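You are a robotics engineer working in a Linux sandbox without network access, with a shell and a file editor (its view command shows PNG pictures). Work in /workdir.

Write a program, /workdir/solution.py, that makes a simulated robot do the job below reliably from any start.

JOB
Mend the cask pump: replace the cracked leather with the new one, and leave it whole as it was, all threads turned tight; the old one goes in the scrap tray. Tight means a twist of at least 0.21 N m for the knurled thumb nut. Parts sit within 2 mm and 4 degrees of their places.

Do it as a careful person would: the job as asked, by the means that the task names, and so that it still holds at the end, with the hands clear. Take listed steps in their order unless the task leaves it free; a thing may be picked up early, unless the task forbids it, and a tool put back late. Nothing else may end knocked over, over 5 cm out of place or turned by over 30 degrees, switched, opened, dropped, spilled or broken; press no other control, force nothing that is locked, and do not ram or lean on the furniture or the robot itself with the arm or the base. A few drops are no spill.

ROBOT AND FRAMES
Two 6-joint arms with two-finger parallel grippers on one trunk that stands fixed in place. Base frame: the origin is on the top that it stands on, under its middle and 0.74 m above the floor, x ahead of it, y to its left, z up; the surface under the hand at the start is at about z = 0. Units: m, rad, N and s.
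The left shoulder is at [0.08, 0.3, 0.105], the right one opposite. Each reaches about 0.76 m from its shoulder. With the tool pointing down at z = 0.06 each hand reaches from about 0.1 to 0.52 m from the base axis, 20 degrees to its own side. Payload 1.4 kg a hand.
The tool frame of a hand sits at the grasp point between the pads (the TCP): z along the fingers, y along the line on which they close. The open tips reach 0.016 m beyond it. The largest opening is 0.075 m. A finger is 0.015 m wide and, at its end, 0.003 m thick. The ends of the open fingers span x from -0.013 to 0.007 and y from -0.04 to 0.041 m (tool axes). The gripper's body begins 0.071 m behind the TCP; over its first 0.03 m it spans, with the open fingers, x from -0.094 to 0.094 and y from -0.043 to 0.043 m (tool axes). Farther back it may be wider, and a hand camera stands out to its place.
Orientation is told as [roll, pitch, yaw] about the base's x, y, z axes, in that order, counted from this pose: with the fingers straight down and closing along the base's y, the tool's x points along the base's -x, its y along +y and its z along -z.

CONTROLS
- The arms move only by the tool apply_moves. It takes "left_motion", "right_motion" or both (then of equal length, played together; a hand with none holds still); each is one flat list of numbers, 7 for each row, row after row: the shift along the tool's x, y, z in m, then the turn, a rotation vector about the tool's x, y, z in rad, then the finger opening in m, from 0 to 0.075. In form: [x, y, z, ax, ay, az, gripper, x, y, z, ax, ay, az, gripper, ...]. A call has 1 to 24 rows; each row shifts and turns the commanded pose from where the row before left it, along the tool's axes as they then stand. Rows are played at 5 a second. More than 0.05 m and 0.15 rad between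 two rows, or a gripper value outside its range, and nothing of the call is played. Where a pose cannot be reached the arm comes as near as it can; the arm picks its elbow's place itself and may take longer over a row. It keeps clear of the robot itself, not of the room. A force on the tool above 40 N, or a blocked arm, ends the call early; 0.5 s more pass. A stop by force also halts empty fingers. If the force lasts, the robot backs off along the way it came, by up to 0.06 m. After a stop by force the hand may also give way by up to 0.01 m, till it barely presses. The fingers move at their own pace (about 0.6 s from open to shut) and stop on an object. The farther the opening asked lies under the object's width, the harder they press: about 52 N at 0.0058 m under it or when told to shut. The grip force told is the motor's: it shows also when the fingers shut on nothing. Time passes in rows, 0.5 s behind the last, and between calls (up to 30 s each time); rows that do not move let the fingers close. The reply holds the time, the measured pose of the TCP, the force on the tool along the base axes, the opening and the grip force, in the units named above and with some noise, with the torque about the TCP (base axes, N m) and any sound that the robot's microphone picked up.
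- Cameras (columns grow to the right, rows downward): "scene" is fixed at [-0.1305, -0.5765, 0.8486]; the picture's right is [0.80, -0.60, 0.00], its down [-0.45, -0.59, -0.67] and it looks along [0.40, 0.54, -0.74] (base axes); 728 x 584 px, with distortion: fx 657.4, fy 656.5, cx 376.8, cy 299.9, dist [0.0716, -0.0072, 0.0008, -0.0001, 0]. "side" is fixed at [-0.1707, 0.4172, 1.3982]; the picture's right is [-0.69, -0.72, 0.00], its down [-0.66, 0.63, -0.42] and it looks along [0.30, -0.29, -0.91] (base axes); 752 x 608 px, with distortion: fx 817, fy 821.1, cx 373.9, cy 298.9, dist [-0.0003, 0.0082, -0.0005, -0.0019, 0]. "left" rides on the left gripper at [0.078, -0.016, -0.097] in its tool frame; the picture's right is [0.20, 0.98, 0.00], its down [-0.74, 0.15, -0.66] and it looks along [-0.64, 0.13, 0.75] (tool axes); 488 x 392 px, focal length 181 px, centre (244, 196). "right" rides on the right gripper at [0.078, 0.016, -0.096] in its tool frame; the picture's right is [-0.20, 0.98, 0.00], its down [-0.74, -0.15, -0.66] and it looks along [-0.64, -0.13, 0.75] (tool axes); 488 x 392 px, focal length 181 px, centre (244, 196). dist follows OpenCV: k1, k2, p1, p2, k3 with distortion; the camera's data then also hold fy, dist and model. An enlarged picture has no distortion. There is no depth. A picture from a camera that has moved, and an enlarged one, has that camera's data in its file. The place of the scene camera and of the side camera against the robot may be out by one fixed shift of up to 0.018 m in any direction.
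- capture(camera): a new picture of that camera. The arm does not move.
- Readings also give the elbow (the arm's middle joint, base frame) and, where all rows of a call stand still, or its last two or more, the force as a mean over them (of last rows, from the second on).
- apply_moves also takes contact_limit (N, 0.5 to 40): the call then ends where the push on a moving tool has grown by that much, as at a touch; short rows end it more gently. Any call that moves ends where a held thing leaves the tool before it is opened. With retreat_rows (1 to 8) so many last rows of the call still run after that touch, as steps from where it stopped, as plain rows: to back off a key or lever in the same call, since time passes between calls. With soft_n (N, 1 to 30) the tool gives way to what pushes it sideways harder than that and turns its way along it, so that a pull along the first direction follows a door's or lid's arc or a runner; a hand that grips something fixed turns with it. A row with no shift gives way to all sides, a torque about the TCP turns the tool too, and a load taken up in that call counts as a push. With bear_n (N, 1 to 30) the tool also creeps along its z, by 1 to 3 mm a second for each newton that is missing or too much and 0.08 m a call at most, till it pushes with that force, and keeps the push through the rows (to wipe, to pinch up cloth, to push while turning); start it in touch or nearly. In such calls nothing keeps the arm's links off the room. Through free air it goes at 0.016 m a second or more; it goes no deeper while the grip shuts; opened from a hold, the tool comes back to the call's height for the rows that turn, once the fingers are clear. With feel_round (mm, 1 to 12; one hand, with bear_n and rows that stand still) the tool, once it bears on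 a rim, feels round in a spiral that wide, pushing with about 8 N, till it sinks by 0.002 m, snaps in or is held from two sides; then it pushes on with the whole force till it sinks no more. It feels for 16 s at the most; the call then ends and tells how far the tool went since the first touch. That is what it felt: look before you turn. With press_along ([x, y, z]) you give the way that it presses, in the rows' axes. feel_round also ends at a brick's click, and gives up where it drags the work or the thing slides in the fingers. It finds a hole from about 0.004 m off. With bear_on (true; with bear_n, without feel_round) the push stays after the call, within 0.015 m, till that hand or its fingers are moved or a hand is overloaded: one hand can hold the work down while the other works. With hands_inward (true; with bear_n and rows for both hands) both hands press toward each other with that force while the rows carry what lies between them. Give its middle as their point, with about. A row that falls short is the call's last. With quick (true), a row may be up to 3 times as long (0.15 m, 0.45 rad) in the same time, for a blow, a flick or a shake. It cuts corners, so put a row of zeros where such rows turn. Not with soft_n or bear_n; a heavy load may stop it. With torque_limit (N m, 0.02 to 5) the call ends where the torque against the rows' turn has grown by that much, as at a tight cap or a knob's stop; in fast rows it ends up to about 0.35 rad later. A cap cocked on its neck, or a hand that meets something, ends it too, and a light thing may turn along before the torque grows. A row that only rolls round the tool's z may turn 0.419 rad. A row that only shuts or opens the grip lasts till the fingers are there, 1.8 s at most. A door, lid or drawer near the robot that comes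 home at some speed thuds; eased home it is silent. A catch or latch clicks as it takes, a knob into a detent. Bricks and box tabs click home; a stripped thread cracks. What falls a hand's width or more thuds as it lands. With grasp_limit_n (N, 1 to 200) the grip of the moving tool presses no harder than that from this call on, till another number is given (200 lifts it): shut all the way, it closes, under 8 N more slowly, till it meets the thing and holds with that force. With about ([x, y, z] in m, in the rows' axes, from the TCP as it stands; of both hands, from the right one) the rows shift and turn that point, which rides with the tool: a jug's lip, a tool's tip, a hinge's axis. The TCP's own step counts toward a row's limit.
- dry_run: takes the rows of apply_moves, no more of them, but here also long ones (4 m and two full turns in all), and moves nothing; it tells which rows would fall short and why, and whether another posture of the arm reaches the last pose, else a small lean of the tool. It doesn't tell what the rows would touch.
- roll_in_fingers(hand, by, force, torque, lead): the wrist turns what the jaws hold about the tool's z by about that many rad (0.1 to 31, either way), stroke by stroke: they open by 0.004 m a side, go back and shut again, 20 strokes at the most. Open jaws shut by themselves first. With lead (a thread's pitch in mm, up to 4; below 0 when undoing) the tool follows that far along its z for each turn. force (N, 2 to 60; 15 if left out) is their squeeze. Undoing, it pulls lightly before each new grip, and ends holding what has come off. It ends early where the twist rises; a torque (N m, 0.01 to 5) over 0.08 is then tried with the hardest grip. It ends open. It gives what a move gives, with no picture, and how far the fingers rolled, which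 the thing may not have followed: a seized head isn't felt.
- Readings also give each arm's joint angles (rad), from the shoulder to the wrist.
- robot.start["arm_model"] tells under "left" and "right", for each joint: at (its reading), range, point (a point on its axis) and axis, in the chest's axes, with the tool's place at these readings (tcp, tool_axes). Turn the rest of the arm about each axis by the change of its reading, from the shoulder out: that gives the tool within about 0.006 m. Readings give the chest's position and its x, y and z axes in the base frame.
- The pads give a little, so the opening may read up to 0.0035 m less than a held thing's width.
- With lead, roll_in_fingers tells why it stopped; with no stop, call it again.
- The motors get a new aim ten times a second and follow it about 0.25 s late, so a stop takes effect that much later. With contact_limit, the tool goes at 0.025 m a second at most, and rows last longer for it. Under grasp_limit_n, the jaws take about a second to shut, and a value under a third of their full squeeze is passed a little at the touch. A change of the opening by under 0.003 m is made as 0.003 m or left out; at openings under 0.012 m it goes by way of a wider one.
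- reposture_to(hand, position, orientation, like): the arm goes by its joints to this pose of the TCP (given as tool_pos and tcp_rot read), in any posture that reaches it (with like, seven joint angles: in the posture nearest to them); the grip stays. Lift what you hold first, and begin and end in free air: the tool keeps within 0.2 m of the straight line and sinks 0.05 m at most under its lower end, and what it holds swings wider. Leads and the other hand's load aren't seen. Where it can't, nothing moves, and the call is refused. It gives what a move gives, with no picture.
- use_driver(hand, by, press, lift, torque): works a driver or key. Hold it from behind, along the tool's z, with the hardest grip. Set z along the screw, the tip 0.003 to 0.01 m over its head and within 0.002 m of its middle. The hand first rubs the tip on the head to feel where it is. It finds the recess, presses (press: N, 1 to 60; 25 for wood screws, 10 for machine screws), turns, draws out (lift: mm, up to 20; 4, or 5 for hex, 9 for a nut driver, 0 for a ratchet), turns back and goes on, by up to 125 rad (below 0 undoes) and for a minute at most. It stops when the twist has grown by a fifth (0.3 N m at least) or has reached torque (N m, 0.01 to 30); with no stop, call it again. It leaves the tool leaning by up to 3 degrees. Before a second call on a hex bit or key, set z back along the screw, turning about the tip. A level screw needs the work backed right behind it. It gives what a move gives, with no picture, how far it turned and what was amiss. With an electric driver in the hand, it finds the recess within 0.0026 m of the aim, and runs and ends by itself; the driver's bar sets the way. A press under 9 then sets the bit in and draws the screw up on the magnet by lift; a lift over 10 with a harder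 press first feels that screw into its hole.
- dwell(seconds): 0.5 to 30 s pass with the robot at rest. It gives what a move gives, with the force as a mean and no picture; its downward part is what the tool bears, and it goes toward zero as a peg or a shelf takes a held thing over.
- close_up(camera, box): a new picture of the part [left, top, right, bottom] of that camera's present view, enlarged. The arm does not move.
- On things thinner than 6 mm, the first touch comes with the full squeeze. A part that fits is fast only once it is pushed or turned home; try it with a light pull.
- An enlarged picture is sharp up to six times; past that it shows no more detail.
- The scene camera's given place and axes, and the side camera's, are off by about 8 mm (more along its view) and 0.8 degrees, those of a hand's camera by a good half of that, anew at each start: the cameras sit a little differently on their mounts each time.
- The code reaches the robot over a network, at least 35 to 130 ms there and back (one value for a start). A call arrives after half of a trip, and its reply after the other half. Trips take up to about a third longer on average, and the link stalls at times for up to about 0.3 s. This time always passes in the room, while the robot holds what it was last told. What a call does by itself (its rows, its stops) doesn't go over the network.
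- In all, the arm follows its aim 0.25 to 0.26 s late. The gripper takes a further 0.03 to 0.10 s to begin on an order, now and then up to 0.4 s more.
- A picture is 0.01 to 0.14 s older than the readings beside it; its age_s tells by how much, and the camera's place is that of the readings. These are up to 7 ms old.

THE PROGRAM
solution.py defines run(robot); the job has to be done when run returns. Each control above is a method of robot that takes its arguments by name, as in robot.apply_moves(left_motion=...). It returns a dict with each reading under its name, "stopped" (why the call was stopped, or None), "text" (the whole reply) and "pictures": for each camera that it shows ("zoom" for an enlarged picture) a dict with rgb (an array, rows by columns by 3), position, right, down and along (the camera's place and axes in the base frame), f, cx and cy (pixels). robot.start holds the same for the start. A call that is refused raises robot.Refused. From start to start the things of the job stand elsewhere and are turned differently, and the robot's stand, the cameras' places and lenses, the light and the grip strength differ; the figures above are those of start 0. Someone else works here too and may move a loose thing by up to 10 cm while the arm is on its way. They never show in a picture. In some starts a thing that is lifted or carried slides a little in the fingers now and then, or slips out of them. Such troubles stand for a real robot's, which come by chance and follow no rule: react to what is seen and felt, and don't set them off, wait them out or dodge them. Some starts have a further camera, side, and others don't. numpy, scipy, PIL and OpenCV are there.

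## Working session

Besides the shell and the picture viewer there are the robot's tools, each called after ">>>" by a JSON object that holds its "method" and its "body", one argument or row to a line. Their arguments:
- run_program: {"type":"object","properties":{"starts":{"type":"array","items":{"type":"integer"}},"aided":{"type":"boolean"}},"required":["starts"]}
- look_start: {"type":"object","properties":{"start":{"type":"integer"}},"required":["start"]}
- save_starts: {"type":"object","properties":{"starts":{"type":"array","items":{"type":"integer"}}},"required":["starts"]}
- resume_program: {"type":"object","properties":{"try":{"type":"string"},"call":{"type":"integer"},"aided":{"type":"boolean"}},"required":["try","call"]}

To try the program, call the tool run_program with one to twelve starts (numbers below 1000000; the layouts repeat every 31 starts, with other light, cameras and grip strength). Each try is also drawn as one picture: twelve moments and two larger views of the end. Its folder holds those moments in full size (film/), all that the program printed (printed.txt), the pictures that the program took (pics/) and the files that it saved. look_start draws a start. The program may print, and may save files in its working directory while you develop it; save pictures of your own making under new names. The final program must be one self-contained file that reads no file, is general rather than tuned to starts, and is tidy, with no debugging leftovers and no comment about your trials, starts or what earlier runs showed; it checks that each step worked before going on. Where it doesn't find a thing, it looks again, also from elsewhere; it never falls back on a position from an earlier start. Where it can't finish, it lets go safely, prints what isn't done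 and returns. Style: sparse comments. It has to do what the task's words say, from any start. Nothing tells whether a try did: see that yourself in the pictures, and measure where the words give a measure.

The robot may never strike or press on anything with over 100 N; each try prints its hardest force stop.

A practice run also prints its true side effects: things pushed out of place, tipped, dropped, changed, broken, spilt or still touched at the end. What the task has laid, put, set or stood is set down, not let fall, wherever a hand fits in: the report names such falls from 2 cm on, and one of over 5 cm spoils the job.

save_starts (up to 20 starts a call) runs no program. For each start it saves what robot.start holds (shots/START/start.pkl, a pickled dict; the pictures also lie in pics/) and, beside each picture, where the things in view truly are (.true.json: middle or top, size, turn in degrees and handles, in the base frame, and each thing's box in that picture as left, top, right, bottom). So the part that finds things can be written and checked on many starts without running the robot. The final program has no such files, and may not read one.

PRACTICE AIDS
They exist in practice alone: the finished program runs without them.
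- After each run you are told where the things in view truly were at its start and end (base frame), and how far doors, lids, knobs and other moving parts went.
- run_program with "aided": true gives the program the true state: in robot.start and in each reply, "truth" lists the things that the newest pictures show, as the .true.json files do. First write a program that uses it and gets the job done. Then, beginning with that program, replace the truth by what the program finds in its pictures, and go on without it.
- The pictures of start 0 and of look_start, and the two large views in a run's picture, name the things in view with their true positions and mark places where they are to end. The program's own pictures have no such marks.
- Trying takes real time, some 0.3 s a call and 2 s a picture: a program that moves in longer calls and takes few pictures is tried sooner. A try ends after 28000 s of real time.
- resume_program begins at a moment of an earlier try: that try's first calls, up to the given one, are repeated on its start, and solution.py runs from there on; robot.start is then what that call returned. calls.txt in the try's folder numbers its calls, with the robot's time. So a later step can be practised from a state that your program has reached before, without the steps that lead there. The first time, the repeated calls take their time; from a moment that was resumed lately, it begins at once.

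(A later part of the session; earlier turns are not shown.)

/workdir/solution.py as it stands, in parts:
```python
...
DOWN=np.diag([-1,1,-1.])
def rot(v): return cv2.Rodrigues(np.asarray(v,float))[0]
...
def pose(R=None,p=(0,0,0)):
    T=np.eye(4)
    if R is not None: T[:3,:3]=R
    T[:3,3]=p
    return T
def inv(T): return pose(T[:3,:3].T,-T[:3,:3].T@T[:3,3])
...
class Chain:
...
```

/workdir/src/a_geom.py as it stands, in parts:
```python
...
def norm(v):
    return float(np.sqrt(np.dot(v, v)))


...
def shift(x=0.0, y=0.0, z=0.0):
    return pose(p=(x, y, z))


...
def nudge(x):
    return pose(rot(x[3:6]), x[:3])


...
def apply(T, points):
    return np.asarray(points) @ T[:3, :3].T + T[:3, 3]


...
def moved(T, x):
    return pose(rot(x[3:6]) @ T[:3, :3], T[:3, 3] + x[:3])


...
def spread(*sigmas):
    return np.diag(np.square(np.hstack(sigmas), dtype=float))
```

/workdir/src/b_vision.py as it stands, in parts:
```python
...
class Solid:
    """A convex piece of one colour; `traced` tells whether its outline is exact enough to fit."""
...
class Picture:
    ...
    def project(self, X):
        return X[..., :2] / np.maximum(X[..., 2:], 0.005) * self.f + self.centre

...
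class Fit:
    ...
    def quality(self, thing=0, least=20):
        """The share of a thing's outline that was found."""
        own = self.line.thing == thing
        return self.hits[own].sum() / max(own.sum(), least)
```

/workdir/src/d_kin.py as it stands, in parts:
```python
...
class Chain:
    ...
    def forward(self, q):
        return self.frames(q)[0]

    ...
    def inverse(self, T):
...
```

```bash
cd /workdir; cat > src/c_shapes.py <<'E'

# ---------------------------------------------------------------- shapes, in mm

def lathe(rings, x=0, y=0, n=32):
    a = np.arange(n) * 2 * np.pi / n
    return np.vstack([np.c_[x + r * np.cos(a), y + r * np.sin(a), np.full(n, z)] for r, z in rings])


def lying(rings, z):
    return lathe(rings, n=16)[:, ::-1] + [0, 0, z]


SIGNS = (1, -1)
CORNERS = list(product(SIGNS, SIGNS))
STUD_Y, STUD_TOP, FLANGE_Z, NUT_Z = 64 * MM, 94 * MM, 75 * MM, 80.2 * MM

BOARD_EDGE = [(0.3, 0), (1.5, 0.4), (2.6, 1.5), (3, 3), (3, 21.2), (2.6, 22.7), (1.5, 23.8), (0.3, 24.2)]
BASE = [
    Solid(np.vstack([lathe(BOARD_EDGE, 57 * i, 97 * j, 12) for i, j in CORNERS]), "board"),
    *(Solid(lathe([(4, 24.2), (3.2, 26.5)], 45 * i, 85 * j, 16), "steel") for i, j in CORNERS),
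    Solid(lathe([(42, 24.2), (42, 29.2)], n=48), "green"),
    Solid(lathe([(39, 29), (22, 39)]), "green", False),
    Solid(lathe([(22, 30), (22, 61)]), "green", False),
    Solid(np.vstack([lathe([(14, 61.1), (14, 70.2)], 0, 64 * j, 16) for j in SIGNS]
                    + [list(product((-38.2, 38.2), (0,), (61.1, 70.2)))]), "green"),
    Solid(lathe([(34, 70), (34, 74)]), "green", False),
    Solid(lying([(8, 20), (8, 60)], 45), "brass", False),
]
BARREL = [
    Solid(lathe([(34, 0), (34, 5.2)], n=48), "brass"),
    *(Solid(lathe([(13, 0), (13, 5.2)], 0, 64 * j), "brass") for j in SIGNS),
    *(Solid([(i * x, j * y, z) for i in SIGNS for x, y in ((27.3, 15), (11.2, 56)) for z in (0, 5.2)], "brass")
      for j in SIGNS),
    Solid(lathe([(23.9, 5), (23.9, 100.2)]), "brass"),
    Solid(lathe([(27, 100.2), (27, 110.2), (12, 115)]), "brass"),
    Solid(lathe([(3.5, 115), (3.5, 140)], n=12), "steel", False),
    Solid(lying([(7.8, -31), (9.1, -10), (9.1, 10), (7.8, 31)], 143.3), "handle"),
    Solid(lying([(6.9, -20), (6.9, -46)], 84.2), "brass"),
    Solid(np.vstack([lying([(6.9, -46), (6, -56)], 84.2), lathe([(6.9, 74), (6.9, 60)], -64, 0, 12)]), "brass", False),
]
NUT = [
    Solid(lathe([(13.9, 5), (13.9, 17)]), "steel"),
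    Solid(lathe([(10, 0), (10, 5)]), "steel", False),
    Solid(lathe([(4.2, 16.9), (4.2, 17.05)], n=16), "hole"),
]

# A finger from its tip up: z, x of its back edge, y of its inner and of its outer face.
FINGER = [(13.7, -5.5, -0.4, 2.85), (11.6, -7.4, -0.3, 3.2), (-13, -31, 1.0, 7.64), (-49.5, -61.6, 2.9, 23),
          (-62, -94, 3.6, 24)]
FINGER_FRONT = 5.7
FINGERS = {s: [Solid([(x, s * y, z) for z, back, inner, outer in FINGER[a:b]
                      for x in (FINGER_FRONT, back) for y in (inner, outer)], "hand", a < 3)
               for a, b in ((0, 3), (2, 4), (3, 5))] for s in SIGNS}
PALM = [Solid(list(product((-94, 6), (-44, 44), (-58, -90))), "hand", False),
        Solid(lathe([(30, -90), (30, -190)], -44, 0, 12), "hand", False)]

E
cat > src/e_arm.py <<'E'

# ---------------------------------------------------------------- one arm with its camera

OPEN = 0.075
FRICTION = np.array([8, 18, 19, 18, 16, 19]) * 1e-3
LEVERS = np.array([0.3, 0.3, 0.3, 0.24, 0.17, 0.08])
MOUNT_DOUBT = spread(0.0025, 0.0025, 0.0055, [0.005] * 3)
LOCAL_DOUBT = spread([0.0006] * 3, [0.003] * 3)


class Arm:
    """Poses are true ones in the pump's frame; `error` holds what pictures have told about the readings:
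    a shift and turn of the foot, joint offsets, and a last small part that only holds near the newest picture."""

    def __init__(self, robot, name):
        self.robot, self.name = robot, name
        self.side = 1 if name == "left" else -1
        self.chain = Chain(self.side, robot.start["arm_model"][name]["point"][0])
        self.read(robot.start)
        self.aim, self.way, self.grip = self.q.copy(), np.zeros(6), OPEN
        self.friction, self.sag = FRICTION.copy(), np.zeros(6)
        self.mount = inv(self.chain.forward(self.q)) @ Picture(robot.start["pictures"][name]).told
        self.wide = Picture(robot.start["pictures"][name])
        self.origin = np.eye(4)
        self.error = np.zeros(18)
        self.doubt = block_diag(spread([0.014] * 3, 0.004, 0.004, 0.015, 0.006, 0.009, 0.006, [0.04] * 3), LOCAL_DOUBT)
        self.seen_at = self.q.copy()

    def read(self, reply):
        n = self.name
        told = pose(Rotation.from_euler("xyz", reply[n + "_tcp_rot"]).as_matrix() @ DOWN, reply[n + "_tool_pos"])
        self.reply, self.q = reply, self.chain.inverse(told)
        self.width, self.squeeze = reply[n + "_grip_width"], reply[n + "_finger_force"]
        self.force, self.torque = np.array(reply[n + "_wrist_force"]), np.array(reply[n + "_torque"])

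    def stand(self, error):
        return self.origin @ shift(*self.chain.foot) @ nudge(error[:6]) @ shift(*-self.chain.foot)

    def backlash(self, lag):
        return np.array([-0.0035 * np.tanh(3 * lag[0] / FRICTION[0]), 0, 0, 0, 0, 0])

    def joints(self, error=None):
        error = self.error if error is None else error
        return self.q + self.backlash(self.aim - self.q) + error[6:12]

    def tool(self, error=None, joints=None):
        error = self.error if error is None else error
        joints = self.joints(error) if joints is None else joints
        return self.stand(error) @ self.chain.forward(joints) @ nudge(error[12:])

    def solve(self, T):
        return self.chain.inverse(inv(self.stand(self.error)) @ T @ inv(nudge(self.error[12:])))

    def hand_scene(self, mount=None):
        T = inv(self.mount if mount is None else mount)
        return [(FINGERS[s], T @ shift(0, s * self.width / 2)) for s in SIGNS] + [(PALM, T)]

    def picture(self, points=None):
        """A new picture; with points, one enlarged to hold them."""
        if points is None:
            return Picture(self.robot.capture(camera=self.name)["pictures"][self.name])
        return enlarged(self.robot, self.name, self.wide, apply(inv(self.tool() @ self.mount), points))

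    def find_mount(self):
        """Finds how the camera sits from the fingers in its picture."""
        picture = self.picture(apply(self.tool(), [(0, -0.06, 0.03), (0, 0.06, 0.03), (0, 0.065, -0.05), (0, -0.065, -0.05)]))
        fit = Fit(picture, lambda x: self.hand_scene(self.mount @ nudge(x)), MOUNT_DOUBT, 2)
        found = min(fit.quality(0), fit.quality(1)) > 0.6
        if found:
            self.mount = self.mount @ nudge(fit.x)
        return found

    def take_command(self):
        """Sets the commanded pose to the one that is read, so that it is known."""
        T = self.chain.forward(self.q)
        self.aim = self.q.copy()
        self.read(self.robot.reposture_to(hand=self.name, position=T[:3, 3].tolist(),
                                          orientation=Rotation.from_matrix(T[:3, :3] @ DOWN).as_euler("xyz").tolist(),
                                          like=np.insert(self.q, 2, 0).tolist()))

    def send(self, aims, **options):
        """Plays motor aims, one a row."""
        rows, T = [], self.chain.forward(self.aim)
        for aim in aims:
            aim = np.clip(aim, LOW + 0.005, HIGH - 0.005)
            step = gap(T, self.chain.forward(aim))
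            for q in np.linspace(self.aim, aim, int(max(norm(step[:3]) / 0.045, norm(step[3:]) / 0.14)) + 2)[1:]:
                before, T = T, self.chain.forward(q)
                rows.append([*gap(np.eye(4), inv(before) @ T), self.grip])
            self.aim = aim
        for first in range(0, len(rows), 24):
            options[self.name + "_motion"] = np.ravel(rows[first:first + 24]).tolist()
            self.read(self.robot.apply_moves(**options))
            if self.reply["stopped"]:
                print("STOP", self.reply["stopped"])
                return False
        return True

    def follow(self, path, rest=1, **options):
        """Moves through true joint angles, aiming ahead of each joint by what its friction holds back."""
        aims, last = [], self.joints()
        self.way = np.clip((self.aim - self.q - self.sag) / self.friction, -1, 1)
        for joints in path:
            self.way = np.clip(self.way + (joints - last) * LEVERS / 0.0002, -1, 1)
            lag = self.way * self.friction
            aims.append(joints - self.error[6:12] - self.backlash(lag) + lag + self.sag)
            last = joints
        return self.send(aims + aims[-1:] * rest, **options)

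    def line(self, T, pace=0.02, start=None):
        start = self.tool() if start is None else start
        step = gap(start, T)
        n = int(max(norm(step[:3]) / pace, norm(step[3:]) / min(0.12, pace * 10))) + 1
        return [self.solve(moved(start, step * (i + 1) / n)) for i in range(n)]

    def move(self, T, pace=0.02, **options):
        return self.follow(self.line(T, pace), **options)

    def set_grip(self, width, **options):
        self.grip = width
        self.send([self.aim], **options)


def enlarged(robot, camera, wide, X):
    uv = wide.project(X)
    middle, half = (uv.max(0) + uv.min(0)) / 2, np.clip((np.ptp(uv, axis=0) / wide.size).max(), 1 / 6, 1) * wide.size / 2
    middle = np.clip(middle, half, wide.size - half)
    box = np.round(np.r_[middle - half, middle + half]).astype(int).tolist()
    return Picture(robot.close_up(camera=camera, box=box)["pictures"]["zoom"])


def aimed(point, azimuth, tilt):
    """The tool at a point, leaning from straight down toward an azimuth."""
    return pose(rot(UP * azimuth) @ rot([0, -tilt, 0]) @ DOWN, point)

E
cat > dev/x0.py <<'E'
import pickle
np.set_printoptions(precision=1,suppress=True,linewidth=190)
def thing(r,name): return [t for t in r['truth'] if t['name']==name]
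NS=BASE+[Solid(s.points/MM+[0,0,75],LOOKS[s.look],s.traced) for s in BARREL]
def look(a,loose=(),pts=None,base=NS):
    p=a.picture(pts)
    rho=np.exp(-norm((a.q-a.seen_at)*LEVERS)/0.03)*0.9;a.seen_at=a.q.copy()
    F=np.r_[np.ones(12),[rho]*6];a.error*=F;a.doubt=a.doubt*np.outer(F,F);a.doubt[12:,12:]+=LOCAL_DOUBT*(1-rho**2)
    def build(x):
        C=inv(a.tool(a.error+x[:18])@a.mount)
        return [(base,C)]+[(S,(inv(a.mount) if held else C)@T@nudge(x[18+6*i:24+6*i])) for i,(S,T,P,held) in enumerate(loose)]+a.hand_scene()
    T0=a.tool()
    f=Fit(p,build,block_diag(a.doubt,*[l[2] for l in loose]),1+len(loose))
    a.error=a.error+f.x[:18];a.doubt=f.cov[:18,:18]
    f.jump=gap(T0,a.tool())*1000
    f.T=[l[1]@nudge(f.x[18+6*i:24+6*i]) for i,l in enumerate(loose)]
    return f
def setup(robot,h):
    n=thing(robot.start,'knurled thumb nut');C=(np.array(n[0]['centre'])+n[1]['centre'])/2;C[2]=0
    a=Arm(robot,h);a.origin=shift(*-C);a.C=C
    a.take_command();print('mount',a.find_mount())
    return a
FIX=spread([1e-5]*6)
NUTS=[(NUT,shift(0,j*STUD_Y,NUT_Z),FIX,False) for j in SIGNS]
E
cat > dev/x1.py <<'E'
def run(robot):
    a=setup(robot,'right');rng=np.random.default_rng(0);log=[]
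    for p,az,ti in (([0,-.2,.14],40,25),([-.03,-.13,.13],50,45),([0,-.12,.11],90,48),([-.04,-.11,.11],45,48)):
        a.move(aimed(p,az*DEG,ti*DEG));f=look(a,NUTS);print(round(f.quality(),2),f.jump)
    for i in range(24):
        T=aimed(np.array([-.03,-.125,.11])+rng.uniform(-1,1,3)*.012,(60+rng.uniform(-5,5))*DEG,48*DEG)
        a.move(T,[.02,.004][i//12]);e=gap(T,a.tool())*1000;lag=(a.aim-a.q)*1000
        a.send([a.aim]*2);lag2=(a.aim-a.q)*1000
        f=look(a,NUTS);print(e,np.round(lag*a.way),np.round((lag2-lag)*a.way),f.jump)
    T=aimed([-.03,-.125,.11],60*DEG,48*DEG)
    for i in range(5):
        a.move(shift(.004,-.004,.008)@T);a.move(T,.004);print('rep',gap(T,a.tool())*1000,np.round((a.aim-a.q)*1000))
E
cat src/[a-e]_*.py dev/x0.py dev/x1.py > solution.py
```

```text
(no output)
```

>>> {"method": "run_program", "body": {
  "starts": [15],
  "aided": true
}}

```text
start 15: the program ran to its end; ended at 83 s after 92 calls; force stops 0; side effects: none; picture: runs/008_start15/film.png
truly, at the start (base frame, m): new leather middle [0.215, 0.193, 0.01], turned -82.0 degrees; pump barrel middle [0.289, 0.05, 0.151], turned -90.0 degrees; knurled thumb nut middle [0.307, 0.114, 0.089], turned -90.0 degrees; knurled thumb nut middle [0.307, -0.014, 0.089], turned -90.0 degrees; scrap top [0.267, -0.22, 0.004], turned -90.0 degrees; leaflet middle [0.522, 0.403, 0.133], turned -94.0 degrees; scrap tray middle [0.267, -0.22, 0.011], turned -90.0 degrees
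truly, at the end (base frame, m): new leather middle [0.215, 0.193, 0.01], turned -82.0 degrees; pump barrel middle [0.289, 0.05, 0.151], turned -90.0 degrees; knurled thumb nut middle [0.307, 0.114, 0.089], turned -90.0 degrees; knurled thumb nut middle [0.307, -0.014, 0.089], turned -90.0 degrees; scrap top [0.267, -0.22, 0.004], turned -90.0 degrees; leaflet middle [0.522, 0.403, 0.133], turned -94.0 degrees; scrap tray middle [0.267, -0.22, 0.011], turned -90.0 degrees
.3 -0.1 -1.3 -0.8 -1. ]
[ 0.9  0.3 -4.1 -4.3  3.2  1.6] [ 7.  8. 26. 29. 15. 16.] [-2. -0. -2. -8. -6. -6.] [ 0.1 -0.  -0.  -1.1  0.  -0.5]
[-1.6 -1.6 -1.7 -3.2  2.1  0.7] [ 8. 12. 11. 20. 16. 20.] [ 0. -0. -1. -6. -6. -7.] [-0.5  0.2 -0.2 -0.6  1.5  1.5]
[ 0.6 -1.4  0.4  0.6 -4.5 -0.8] [13. 13. 16. 18. 17. 24.] [ 0.  0. -0. -0. -2. -1.] [-0.1  0.  -0.1 -0.3  0.2  0.3]
[ 0.1  1.  -3.3 -5.1  3.3  5.8] [ 9.  8. 23. 25. 14. 15.] [-3.  0.  0. -6. -4. -3.] [ 0.1 -0.   0.2 -0.1 -0.3 -0.6]
[-0.9 -0.3  0.4 -3.2 -2.9  7.6] [ 9. 15. 20. 23. 15. 11.] [ 0.  0.  0. -1.  0. -1.] [-0.  -0.  -0.2 -0.7  0.5 -0.3]
[-2.  -1.5 -5.7 -7.9 16.8  1.7] [11. 11. 10. 19.  8.  0.] [-1.  0. -1. -0.  1.  0.] [ 0.2 -0.1  0.2 -0.3 -0.5 -0.4]
[-0.  -1.7 -0.9 -4.7 -1.1 -6.3] [ 8. 14. 23. 16.  8. 17.] [-1. -1.  0.  0. -2. -2.] [-0.6  0.1 -0.3 -0.7  1.4  1.5]
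[ -1.5   0.5  -3.2 -10.3   8.2   8.6] [13.  8. 19. 22. 15. 14.] [-0. -1.  0.  1. -1. -1.] [ 0.4  0.   0.4  0.5 -0.8 -1.4]
[  0.4  -1.8  -3.6 -13.4  10.3  -6.4] [11.  7. 20. 25. 12. 18.] [ 1. -0. -0. -0.  1.  0.] [-0.2  0.1  0.2  0.4 -0.   0.6]
[ 0.2  0.5  1.2  5.7 -7.   5.7] [ 7. 13. 17. 23. 11. 14.] [ 0. -1. -2.  2. -2. -2.] [ 0.4 -0.2 -0.2 -1.1 -0.5 -1.2]
[ -0.    0.   -3.9 -10.5   6.2   3.3] [ 7.  5. 20. 19. 17. 15.] [-0. -0. -1. -1.  0.  0.] [-0.1 -0.3 -0.2 -1.  -0.2  0.1]
[-0.6  0.3 -1.  -0.4 -1.8  6.7] [ 9. 18. 23. 21. 13. 14.] [-0. -0. -0. -1. -0. -0.] [-0.1 -0.1 -0.5 -1.9  0.8 -0.1]
[ -0.2  -2.2  -5.2 -15.3  14.5  -4.5] [12.  6. 21. 25. 15. 19.] [ -8.  -1.  -2.  -3. -13.  -6.] [-0.6  0.3  0.2  1.   1.   1.8]
[-0.7  0.5 -1.2  2.2 -2.3  5.4] [ 9.  6. 27. 26. 13. 16.] [-1.  0. -2. -4. -1. -0.] [ 0.1 -0.1 -0.2 -0.9  0.2 -0.6]
[-1.2  0.5 -0.  -4.1 -3.5  2. ] [16. 16. 18. 19. 24. 19.] [-1.  0. -0.  0. -2. -2.] [ 0.2 -0.1 -0.2 -0.9 -0.  -0.9]
[-1.7  0.6 -0.7  6.2  3.9  1.4] [ 6. 13. 26. 24. 11. 13.] [ 0.  0. -1. -2. -2.  2.] [-0.1 -0.2 -0.2 -1.3  0.1  0.5]
[-0.1 -1.3 -0.9 -0.   4.6 -6. ] [12. 16. 22. 17. 17. 15.] [-5. -3. -2. -2. -7. -0.] [-0.2  0.  -0.  -0.3  0.3  0.6]
[  0.2  -0.6  -3.5 -10.5   7.9  -4.6] [ 7.  8. 20. 19. 11. 17.] [ 0.  1.  1. -2.  1. -1.] [-0.3  0.1  0.1  0.   0.4  1. ]
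rep [  0.6  -1.6  -4.2 -11.6   9.1 -10.6] [  9.   8.  16. -19.   8.  14.]
rep [ 0.3 -0.8 -4.  -9.6  8.7 -4.6] [  9.   7.  16. -17.  12.  17.]
rep [  0.4  -1.8  -3.8 -10.4  11.4 -10.6] [ 11.   9.  17. -22.  11.  14.]
rep [ 0.7 -0.5 -3.1 -9.7  4.1 -8.1] [  6.   9.  18. -16.   5.  15.]
rep [ 0.6 -1.  -3.5 -9.7  8.4 -2.4] [ 11.   7.  19. -20.  15.  21.]
```

```bash
cd /workdir; head -20 runs/008_start15/printed.txt
```

```text
mount True
0.89 [  1.2 -11.3  -8.6 -64.   60.2 -46.9]
0.92 [-1.1 -0.8 -0.6  0.9  5.2  3.1]
0.87 [ 0.6 -0.3 -0.6 -1.  -2.4 -1. ]
0.95 [ 0.4  0.1  0.6 -0.7 -1.4 -1.6]
[-0.5 -0.9 -3.6 -7.7  9.2 -3.7] [ 8. 10. 16. 19. 18. 22.] [-0. -1. -1. -0. -7. -9.] [ 0.4  0.1  0.5 -0.5 -0.6 -1.5]
[-0.2 -0.3 -2.9 -3.2 -0.2 -0.3] [ 9. 16. 28. 27. 19. 18.] [-1. -1. -2. -4. -5. -4.] [ 0.   0.1  0.1 -1.  -0.1 -1. ]
[  1.5   0.7   4.9   8.4 -11.6  -5.7] [ 7. 11.  1. 18.  9. 16.] [ 1. -0. -0.  0. -1. -4.] [-0.1 -0.1 -0.1 -1.3  0.8  1. ]
[-0.5  0.6  0.4  1.9 -5.5 -2.2] [14. 13. 15. 24. 23. 23.] [-2. -1. -2.  2. -6. -4.] [ 0.4 -0.1 -0.1 -1.3 -0.4 -1.4]
[ -1.8  -1.3  -5.5 -12.7  12.1   6.7] [ 9.  9. 13. 22. 12. 13.] [-0.  0. -2. -6. -2.  1.] [ 0.1  0.   0.1 -0.7 -0.1 -0.5]
[-0.6 -0.2  1.6  8.4 -9.3  5.1] [ 9.  5. 12. 23. 11. 15.] [-1.  1.  1. -4.  1. -1.] [ 0.4 -0.3 -0.1 -1.3 -0.8 -1. ]
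[ 0.9  0.3 -4.1 -4.3  3.2  1.6] [ 7.  8. 26. 29. 15. 16.] [-2. -0. -2. -8. -6. -6.] [ 0.1 -0.  -0.  -1.1  0.  -0.5]
[-1.6 -1.6 -1.7 -3.2  2.1  0.7] [ 8. 12. 11. 20. 16. 20.] [ 0. -0. -1. -6. -6. -7.] [-0.5  0.2 -0.2 -0.6  1.5  1.5]
[ 0.6 -1.4  0.4  0.6 -4.5 -0.8] [13. 13. 16. 18. 17. 24.] [ 0.  0. -0. -0. -2. -1.] [-0.1  0.  -0.1 -0.3  0.2  0.3]
[ 0.1  1.  -3.3 -5.1  3.3  5.8] [ 9.  8. 23. 25. 14. 15.] [-3.  0.  0. -6. -4. -3.] [ 0.1 -0.   0.2 -0.1 -0.3 -0.6]
[-0.9 -0.3  0.4 -3.2 -2.9  7.6] [ 9. 15. 20. 23. 15. 11.] [ 0.  0.  0. -1.  0. -1.] [-0.  -0.  -0.2 -0.7  0.5 -0.3]
[-2.  -1.5 -5.7 -7.9 16.8  1.7] [11. 11. 10. 19.  8.  0.] [-1.  0. -1. -0.  1.  0.] [ 0.2 -0.1  0.2 -0.3 -0.5 -0.4]
[-0.  -1.7 -0.9 -4.7 -1.1 -6.3] [ 8. 14. 23. 16.  8. 17.] [-1. -1.  0.  0. -2. -2.] [-0.6  0.1 -0.3 -0.7  1.4  1.5]
[ -1.5   0.5  -3.2 -10.3   8.2   8.6] [13.  8. 19. 22. 15. 14.] [-0. -1.  0.  1. -1. -1.] [ 0.4  0.   0.4  0.5 -0.8 -1.4]
[  0.4  -1.8  -3.6 -13.4  10.3  -6.4] [11.  7. 20. 25. 12. 18.] [ 1. -0. -0. -0.  1.  0.] [-0.2  0.1  0.2  0.4 -0.   0.6]
```

```bash
cd /workdir && ls && ls src dev runs && cat src/a_geom.py src/b_vision.py
```

```text
dev
pics
runs
shots
solution.py
src
start0
dev:
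base0.py
kin0.py
m.png
mont.py
ov.py
ov0.png
ov1.png
ov2.png
pm.py
poses.pkl
t027.png
t037.png
t040.png
t080.png
t1.py
t2.py
t3.py
t4.py
t5.py
t6.py
t7.py
t8.py
x0.py
x1.py

runs:
003_start0
003_start12
004_start13
005_start13
006_start15
006_start30
007_start101
007_start112
007_start115
007_start19
007_start22
007_start39
007_start50
007_start53
007_start70
007_start8
007_start81
007_start84
008_start15

src:
a_geom.py
b_vision.py
c_shapes.py
d_kin.py
e_arm.py
"""Mends the cask pump: nuts off, barrel off, leathers swapped, barrel on, nuts tight."""
from itertools import product

import cv2
import numpy as np
from scipy.linalg import block_diag
from scipy.spatial import ConvexHull
from scipy.spatial.transform import Rotation

MM = 0.001
DEG = np.pi / 180
UP = np.array([0.0, 0.0, 1.0])
DOWN = np.diag([-1.0, 1.0, -1.0])


class Trouble(Exception):
    """A step could not be done."""


# ---------------------------------------------------------------- poses

def rot(v):
    return cv2.Rodrigues(np.array(v, float))[0]


def rotvec(R):
    v = np.array([R[2, 1] - R[1, 2], R[0, 2] - R[2, 0], R[1, 0] - R[0, 1]]) / 2
    s, c = norm(v), (R[0, 0] + R[1, 1] + R[2, 2] - 1) / 2
    if c < -0.9:
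        return Rotation.from_matrix(R[:3, :3]).as_rotvec()
    return v if s < 1e-9 else v * np.arctan2(s, c) / s


def norm(v):
    return float(np.sqrt(np.dot(v, v)))


def pose(R=None, p=(0, 0, 0)):
    T = np.eye(4)
    if R is not None:
        T[:3, :3] = R[:3, :3]
    T[:3, 3] = p
    return T


def shift(x=0.0, y=0.0, z=0.0):
    return pose(p=(x, y, z))


def spin(angle):
    return pose(rot(UP * angle))


def nudge(x):
    return pose(rot(x[3:6]), x[:3])


def inv(T):
    return pose(T[:3, :3].T, -T[:3, :3].T @ T[:3, 3])


def apply(T, points):
    return np.asarray(points) @ T[:3, :3].T + T[:3, 3]


def gap(A, B):
    """Shift and turn from pose A to pose B, along the outer axes."""
    return np.concatenate([B[:3, 3] - A[:3, 3], rotvec(B[:3, :3] @ A[:3, :3].T)])


def moved(T, x):
    return pose(rot(x[3:6]) @ T[:3, :3], T[:3, 3] + x[:3])


def heading(v):
    return float(np.arctan2(v[1], v[0]))


def wrap(angle):
    return (angle + np.pi) % (2 * np.pi) - np.pi


def lean(T):
    return float(np.arccos(np.clip(T[2, 2], -1, 1)))


def spread(*sigmas):
    return np.diag(np.square(np.hstack(sigmas), dtype=float))


# ---------------------------------------------------------------- fitting shapes to pictures

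COLOURS = {
    "table": (185, 158, 120), "board": (160, 103, 52), "green": (45, 56, 42), "brass": (170, 116, 28),
    "steel": (145, 130, 115), "leather": (200, 122, 58), "cracked": (70, 45, 28), "hand": (58, 52, 48),
    "handle": (105, 62, 35), "tray": (160, 50, 35), "hole": (40, 34, 28),
}
LOOKS = list(COLOURS)


def tint(rgb):
    """Brightness and two hues, as logarithms, so that differences don't depend on the light."""
    r, g, b = np.moveaxis(np.log(np.asarray(rgb, np.float32) + 14), -1, 0)
    return np.stack([0.12 * r + 0.2 * g + 0.03 * b, 1.6 * (r - g), g - b], -1)


TINTS = tint(list(COLOURS.values()))


class Solid:
    """A convex piece of one colour; `traced` tells whether its outline is exact enough to fit."""

    def __init__(self, points, look, traced=True):
        self.points = np.asarray(points, float) * MM
        self.look, self.traced = LOOKS.index(look), traced
        hull = ConvexHull(self.points)
        _, first, face = np.unique(np.round(hull.equations, 5) + 0.0, axis=0,
                                   return_index=True, return_inverse=True)
        self.planes, face = hull.equations[first], face.ravel()
        edges = np.vstack([np.c_[np.delete(hull.simplices, k, 1), face, face[hull.neighbors[:, k]]]
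                           for k in range(3)])
        self.edges = edges[edges[:, 2] < edges[:, 3]]
        self.middle = (self.points.min(0) + self.points.max(0)) / 2
        self.radius = np.linalg.norm(self.points - self.middle, axis=1).max()

    def hit(self, eye, rays):
        far = np.full(len(rays), np.inf)
        to = self.middle - eye
        near = np.flatnonzero(to @ to - (rays @ to) ** 2 < self.radius ** 2)
        if len(near):
            slope = rays[near] @ self.planes[:, :3].T + 1e-12
            t = -(self.planes[:, :3] @ eye + self.planes[:, 3]) / slope
            enter, leave = np.where(slope < 0, t, -1).max(1), np.where(slope > 0, t, 99).min(1)
            far[near] = np.where((enter < leave) & (enter > 0), enter, np.inf)
        return far

    def rim(self, eye):
        facing = self.planes[:, :3] @ eye + self.planes[:, 3] > 0
        return self.edges[facing[self.edges[:, 2]] != facing[self.edges[:, 3]], :2]


class Picture:
    def __init__(self, data):
        self.rgb, self.f = np.asarray(data["rgb"]), float(data["f"])
        self.centre = np.array([data["cx"], data["cy"]], float) - 0.5
        if data.get("dist") is not None:
            lens = np.array([[self.f, 0, self.centre[0]], [0, data["fy"], self.centre[1]], [0, 0, 1]])
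            plain = lens.copy()
            plain[1, 1] = self.f
            self.rgb = cv2.undistort(self.rgb, lens, np.array(data["dist"], float), None, plain)
        axes = Rotation.from_matrix(np.c_[data["right"], data["down"], data["along"]]).as_matrix()
        self.told = pose(axes, data["position"])
        self.size = np.array(self.rgb.shape[1::-1])
        self.smooth = cv2.GaussianBlur(self.rgb.astype(np.float32), (0, 0), 0.7)
        self.tints = tint(self.smooth)

    def project(self, X):
        return X[..., :2] / np.maximum(X[..., 2:], 0.005) * self.f + self.centre

    def rays(self, uv):
        d = np.c_[(uv - self.centre) / self.f, np.ones(len(uv))]
        return d / np.linalg.norm(d, axis=1, keepdims=True)

    def shows(self, uv, margin=3):
        return ((uv > margin) & (uv < self.size - 1 - margin)).all(-1)


def sample(image, uv):
    return cv2.remap(image, uv.astype(np.float32), None, cv2.INTER_LINEAR, borderMode=cv2.BORDER_REPLICATE)


def cast(scene, rays):
    """Distance and colour of what each ray meets first. A scene lists (solids, pose in the camera)."""
    far, look = np.full(len(rays), np.inf), np.zeros(len(rays), int)
    for solids, T in scene:
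        eye, local = inv(T)[:3, 3], rays @ T[:3, :3]
        for solid in solids:
            t = solid.hit(eye, local)
            look[t < far] = solid.look
            far = np.minimum(far, t)
    return far, look


class Outline:
    """Points on the visible borders between colours of a scene's first `count` things."""

    def __init__(self, picture, scene, count, spacing=4.0):
        parts = [np.zeros((0, 12))]
        for k, (solids, T) in enumerate(scene[:count]):
            eye = inv(T)[:3, 3]
            for j, solid in enumerate(solids):
                if solid.traced:
                    points = self.trace(picture, solid, T, eye, spacing)
                    parts.append(np.c_[points, np.tile([k, j, solid.look], (len(points), 1)), np.zeros(len(points))])
        rows = np.vstack(parts)
        X, normal = rows[:, :3], rows[:, 3:5]
        uv, own = picture.project(X), rows[:, 10].astype(int)
        probes = np.vstack([uv + d * normal for d in (-2, -0.3, 0.3, 2)])
        far, look = (a.reshape(4, -1) for a in cast(scene, picture.rays(probes)))
        distance = np.linalg.norm(X, axis=1)
        slack = distance / picture.f * 1.5
        keep = (look[0] == own) & (look[1] == own) & (look[2] != own) & (look[3] == look[2])
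        keep &= (far[2] > distance - slack) & (far[1] > distance - 0.01)
        self.rows = rows[keep]
        self.picture, self.X, self.uv, self.normal = picture, X[keep], uv[keep], normal[keep]
        self.thing, self.solid = rows[keep, 8].astype(int), rows[keep, 9].astype(int)
        self.inner, self.outer = own[keep], look[2][keep]
        step = TINTS[self.outer] - TINTS[self.inner]
        self.step = step / np.square(step).sum(1, keepdims=True)

    @staticmethod
    def trace(picture, solid, T, eye, spacing):
        V = apply(T, solid.points)
        ends = solid.rim(eye)
        ends = ends[(V[ends, 2] > 0.01).all(1)]
        uv = picture.project(V)
        along = uv[ends[:, 1]] - uv[ends[:, 0]]
        length = np.linalg.norm(along, axis=1) + 1e-9
        total = np.cumsum(length)
        if not len(total):
            return np.zeros((0, 8))
        at = np.arange(spacing / 2, min(total[-1], 20000), min(spacing, max(total[-1] / 16, 1)))
        e = np.searchsorted(total, at)
        t = 1 - (total[e] - at) / length[e]
        A, B = V[ends[e, 0]], V[ends[e, 1]]
        t = t * A[:, 2] / (t * A[:, 2] + (1 - t) * B[:, 2])
        X = A + t[:, None] * (B - A)
        plane = np.cross(A, B)
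        normal = -plane[:, :2] * np.sign(plane @ V.mean(0))[:, None]
        normal /= np.linalg.norm(normal, axis=1, keepdims=True) + 1e-15
        return np.c_[X, normal, ends[e], t][picture.shows(picture.project(X))]

    def flow(self, twists):
        """How the points move in the picture with each unknown; twists: thing x unknown x 6."""
        w = twists[self.thing]
        dX = w[..., :3] + np.cross(w[..., 3:], self.X[:, None])
        X = self.X[:, None]
        return self.picture.f * (dX[..., :2] - X[..., :2] / X[..., 2:] * dX[..., 2:]) / X[..., 2:]

    def measure(self, reach):
        """Offset along each normal to the best matching border, and how well it matches."""
        if not len(self.uv):
            return np.zeros(0), np.zeros(0)
        k = np.arange(-reach - 3, reach + 3.1, 0.5)
        line = self.uv[:, None] + k[:, None] * self.normal[:, None]
        side = self.normal[:, None, ::-1] * [1, -1]
        rgb = sum(sample(self.picture.smooth, line + s * side) for s in (-1.2, 0, 1.2)) / 3
        tints = tint(rgb)
        match = np.einsum("nkc,nc->nk", tints[:, 8:] - tints[:, :-8], self.step)
        sharp = np.linalg.norm(rgb[:, 2:] - rgb[:, :-2], axis=2)
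        before, here, after, k = sharp[:, 2:-4], sharp[:, 3:-3], sharp[:, 4:-2], k[4:-4]
        score = np.clip(match, 0, 0.8) + 0.1 * np.clip(match, 0, 2)
        score *= (here >= before) & (here >= after)
        best = (score * np.exp(-0.5 * (k / (reach + 1)) ** 2)).argmax(1)
        at = np.arange(len(best)), best
        fine = 0.25 * (after - before)[at] / np.maximum((2 * here - before - after)[at], 1e-6)
        return k[best] + np.clip(fine, -0.5, 0.5), np.clip((score[at] - 0.1) / 0.4, 0, 1)


def twists_of(build, x, count):
    here = [T for _, T in build(x)[:count]]
    out = np.zeros((count, len(x), 6))
    for i, dx in enumerate(np.eye(len(x)) * 1e-5):
        for k, (_, T) in enumerate(build(x + dx)[:count]):
            out[k, i] = gap(np.eye(4), T @ inv(here[k])) / 1e-5
    return out


def search(picture, build, prior, count):
    """Rough fit: draws guesses from the prior and narrows in on those whose outline lies on borders."""
    rng = np.random.default_rng(0)
    x = np.zeros(len(prior))
    line = Outline(picture, build(x), count)
    if len(line.uv) < 12:
        return x
    some = rng.permutation(len(line.uv))[:200]
    flow = line.flow(twists_of(build, x, count))[some]
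    weights = (line.normal[some, :, None] * line.step[some, None]).astype(np.float32)
    root = np.linalg.cholesky(prior)
    flow = np.einsum("nic,ij->njc", flow, root)
    gram = np.einsum("nic,njc->ij", flow, flow) / len(some)
    flow = flow.transpose(1, 0, 2).reshape(len(x), -1)
    guesses = rng.normal(size=(2000, len(x))) * 1.2
    blur = np.clip(np.sqrt(np.trace(gram)) / 6, 1.2, 6)
    for _ in range(5):
        soft = cv2.GaussianBlur(picture.tints, (0, 0), blur)
        uv = line.uv[some] + (guesses @ flow).reshape(len(guesses), -1, 2)
        match = sum(np.einsum("gnc,nc->gn", sample(cv2.Sobel(soft, -1, 1 - a, a), uv), weights[:, a])
                    for a in (0, 1)) * blur * 2.5 / 8
        score = np.clip(match, -0.1, 0.6).mean(1) - 0.001 * np.square(guesses).sum(1)
        best = guesses[np.argsort(-score)[:30]]
        jitter = np.linalg.cholesky(np.linalg.inv(gram / blur ** 2 + 3 * np.eye(len(x))))
        guesses = np.vstack([best, np.repeat(best, 20, 0) + rng.normal(size=(600, len(x))) @ jitter.T * 0.7])
        blur = max(blur * 0.7, 1.0)
    return root @ best[0]


class Fit:
    """Finds x so that the scene build(x) lies on the picture; x is near 0 with covariance `prior`."""

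    def __init__(self, picture, build, prior, count=1, rough=True):
        x = search(picture, build, prior, count) if rough else np.zeros(len(prior))
        firm = np.linalg.inv(prior)
        for reach in (7, 4, 2.5, 2):
            self.scene = build(x)
            line = Outline(picture, self.scene, count)
            offset, good = line.measure(reach)
            J = np.einsum("nic,nc->ni", line.flow(twists_of(build, x, count)), line.normal)
            dx = np.zeros(len(x))
            for scale in np.geomspace(reach / 2, max(reach / 6, 0.5), 6):
                weight = good / (1 + ((offset - J @ dx) / scale) ** 2) / (2.0 + scale) ** 2
                self.information = J.T @ (J * weight[:, None])
                dx = np.linalg.solve(self.information + firm, J.T @ (weight * offset) - firm @ x)
            x = x + dx
        self.x, self.line, self.miss = x, line, offset - J @ dx
        self.cov = np.linalg.inv(self.information + firm)
        self.hits = (good > 0.2) & (np.abs(self.miss) < 1.3)
        self.scene = build(x)

    def quality(self, thing=0, least=20):
        """The share of a thing's outline that was found."""
        own = self.line.thing == thing
        return self.hits[own].sum() / max(own.sum(), least)
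```

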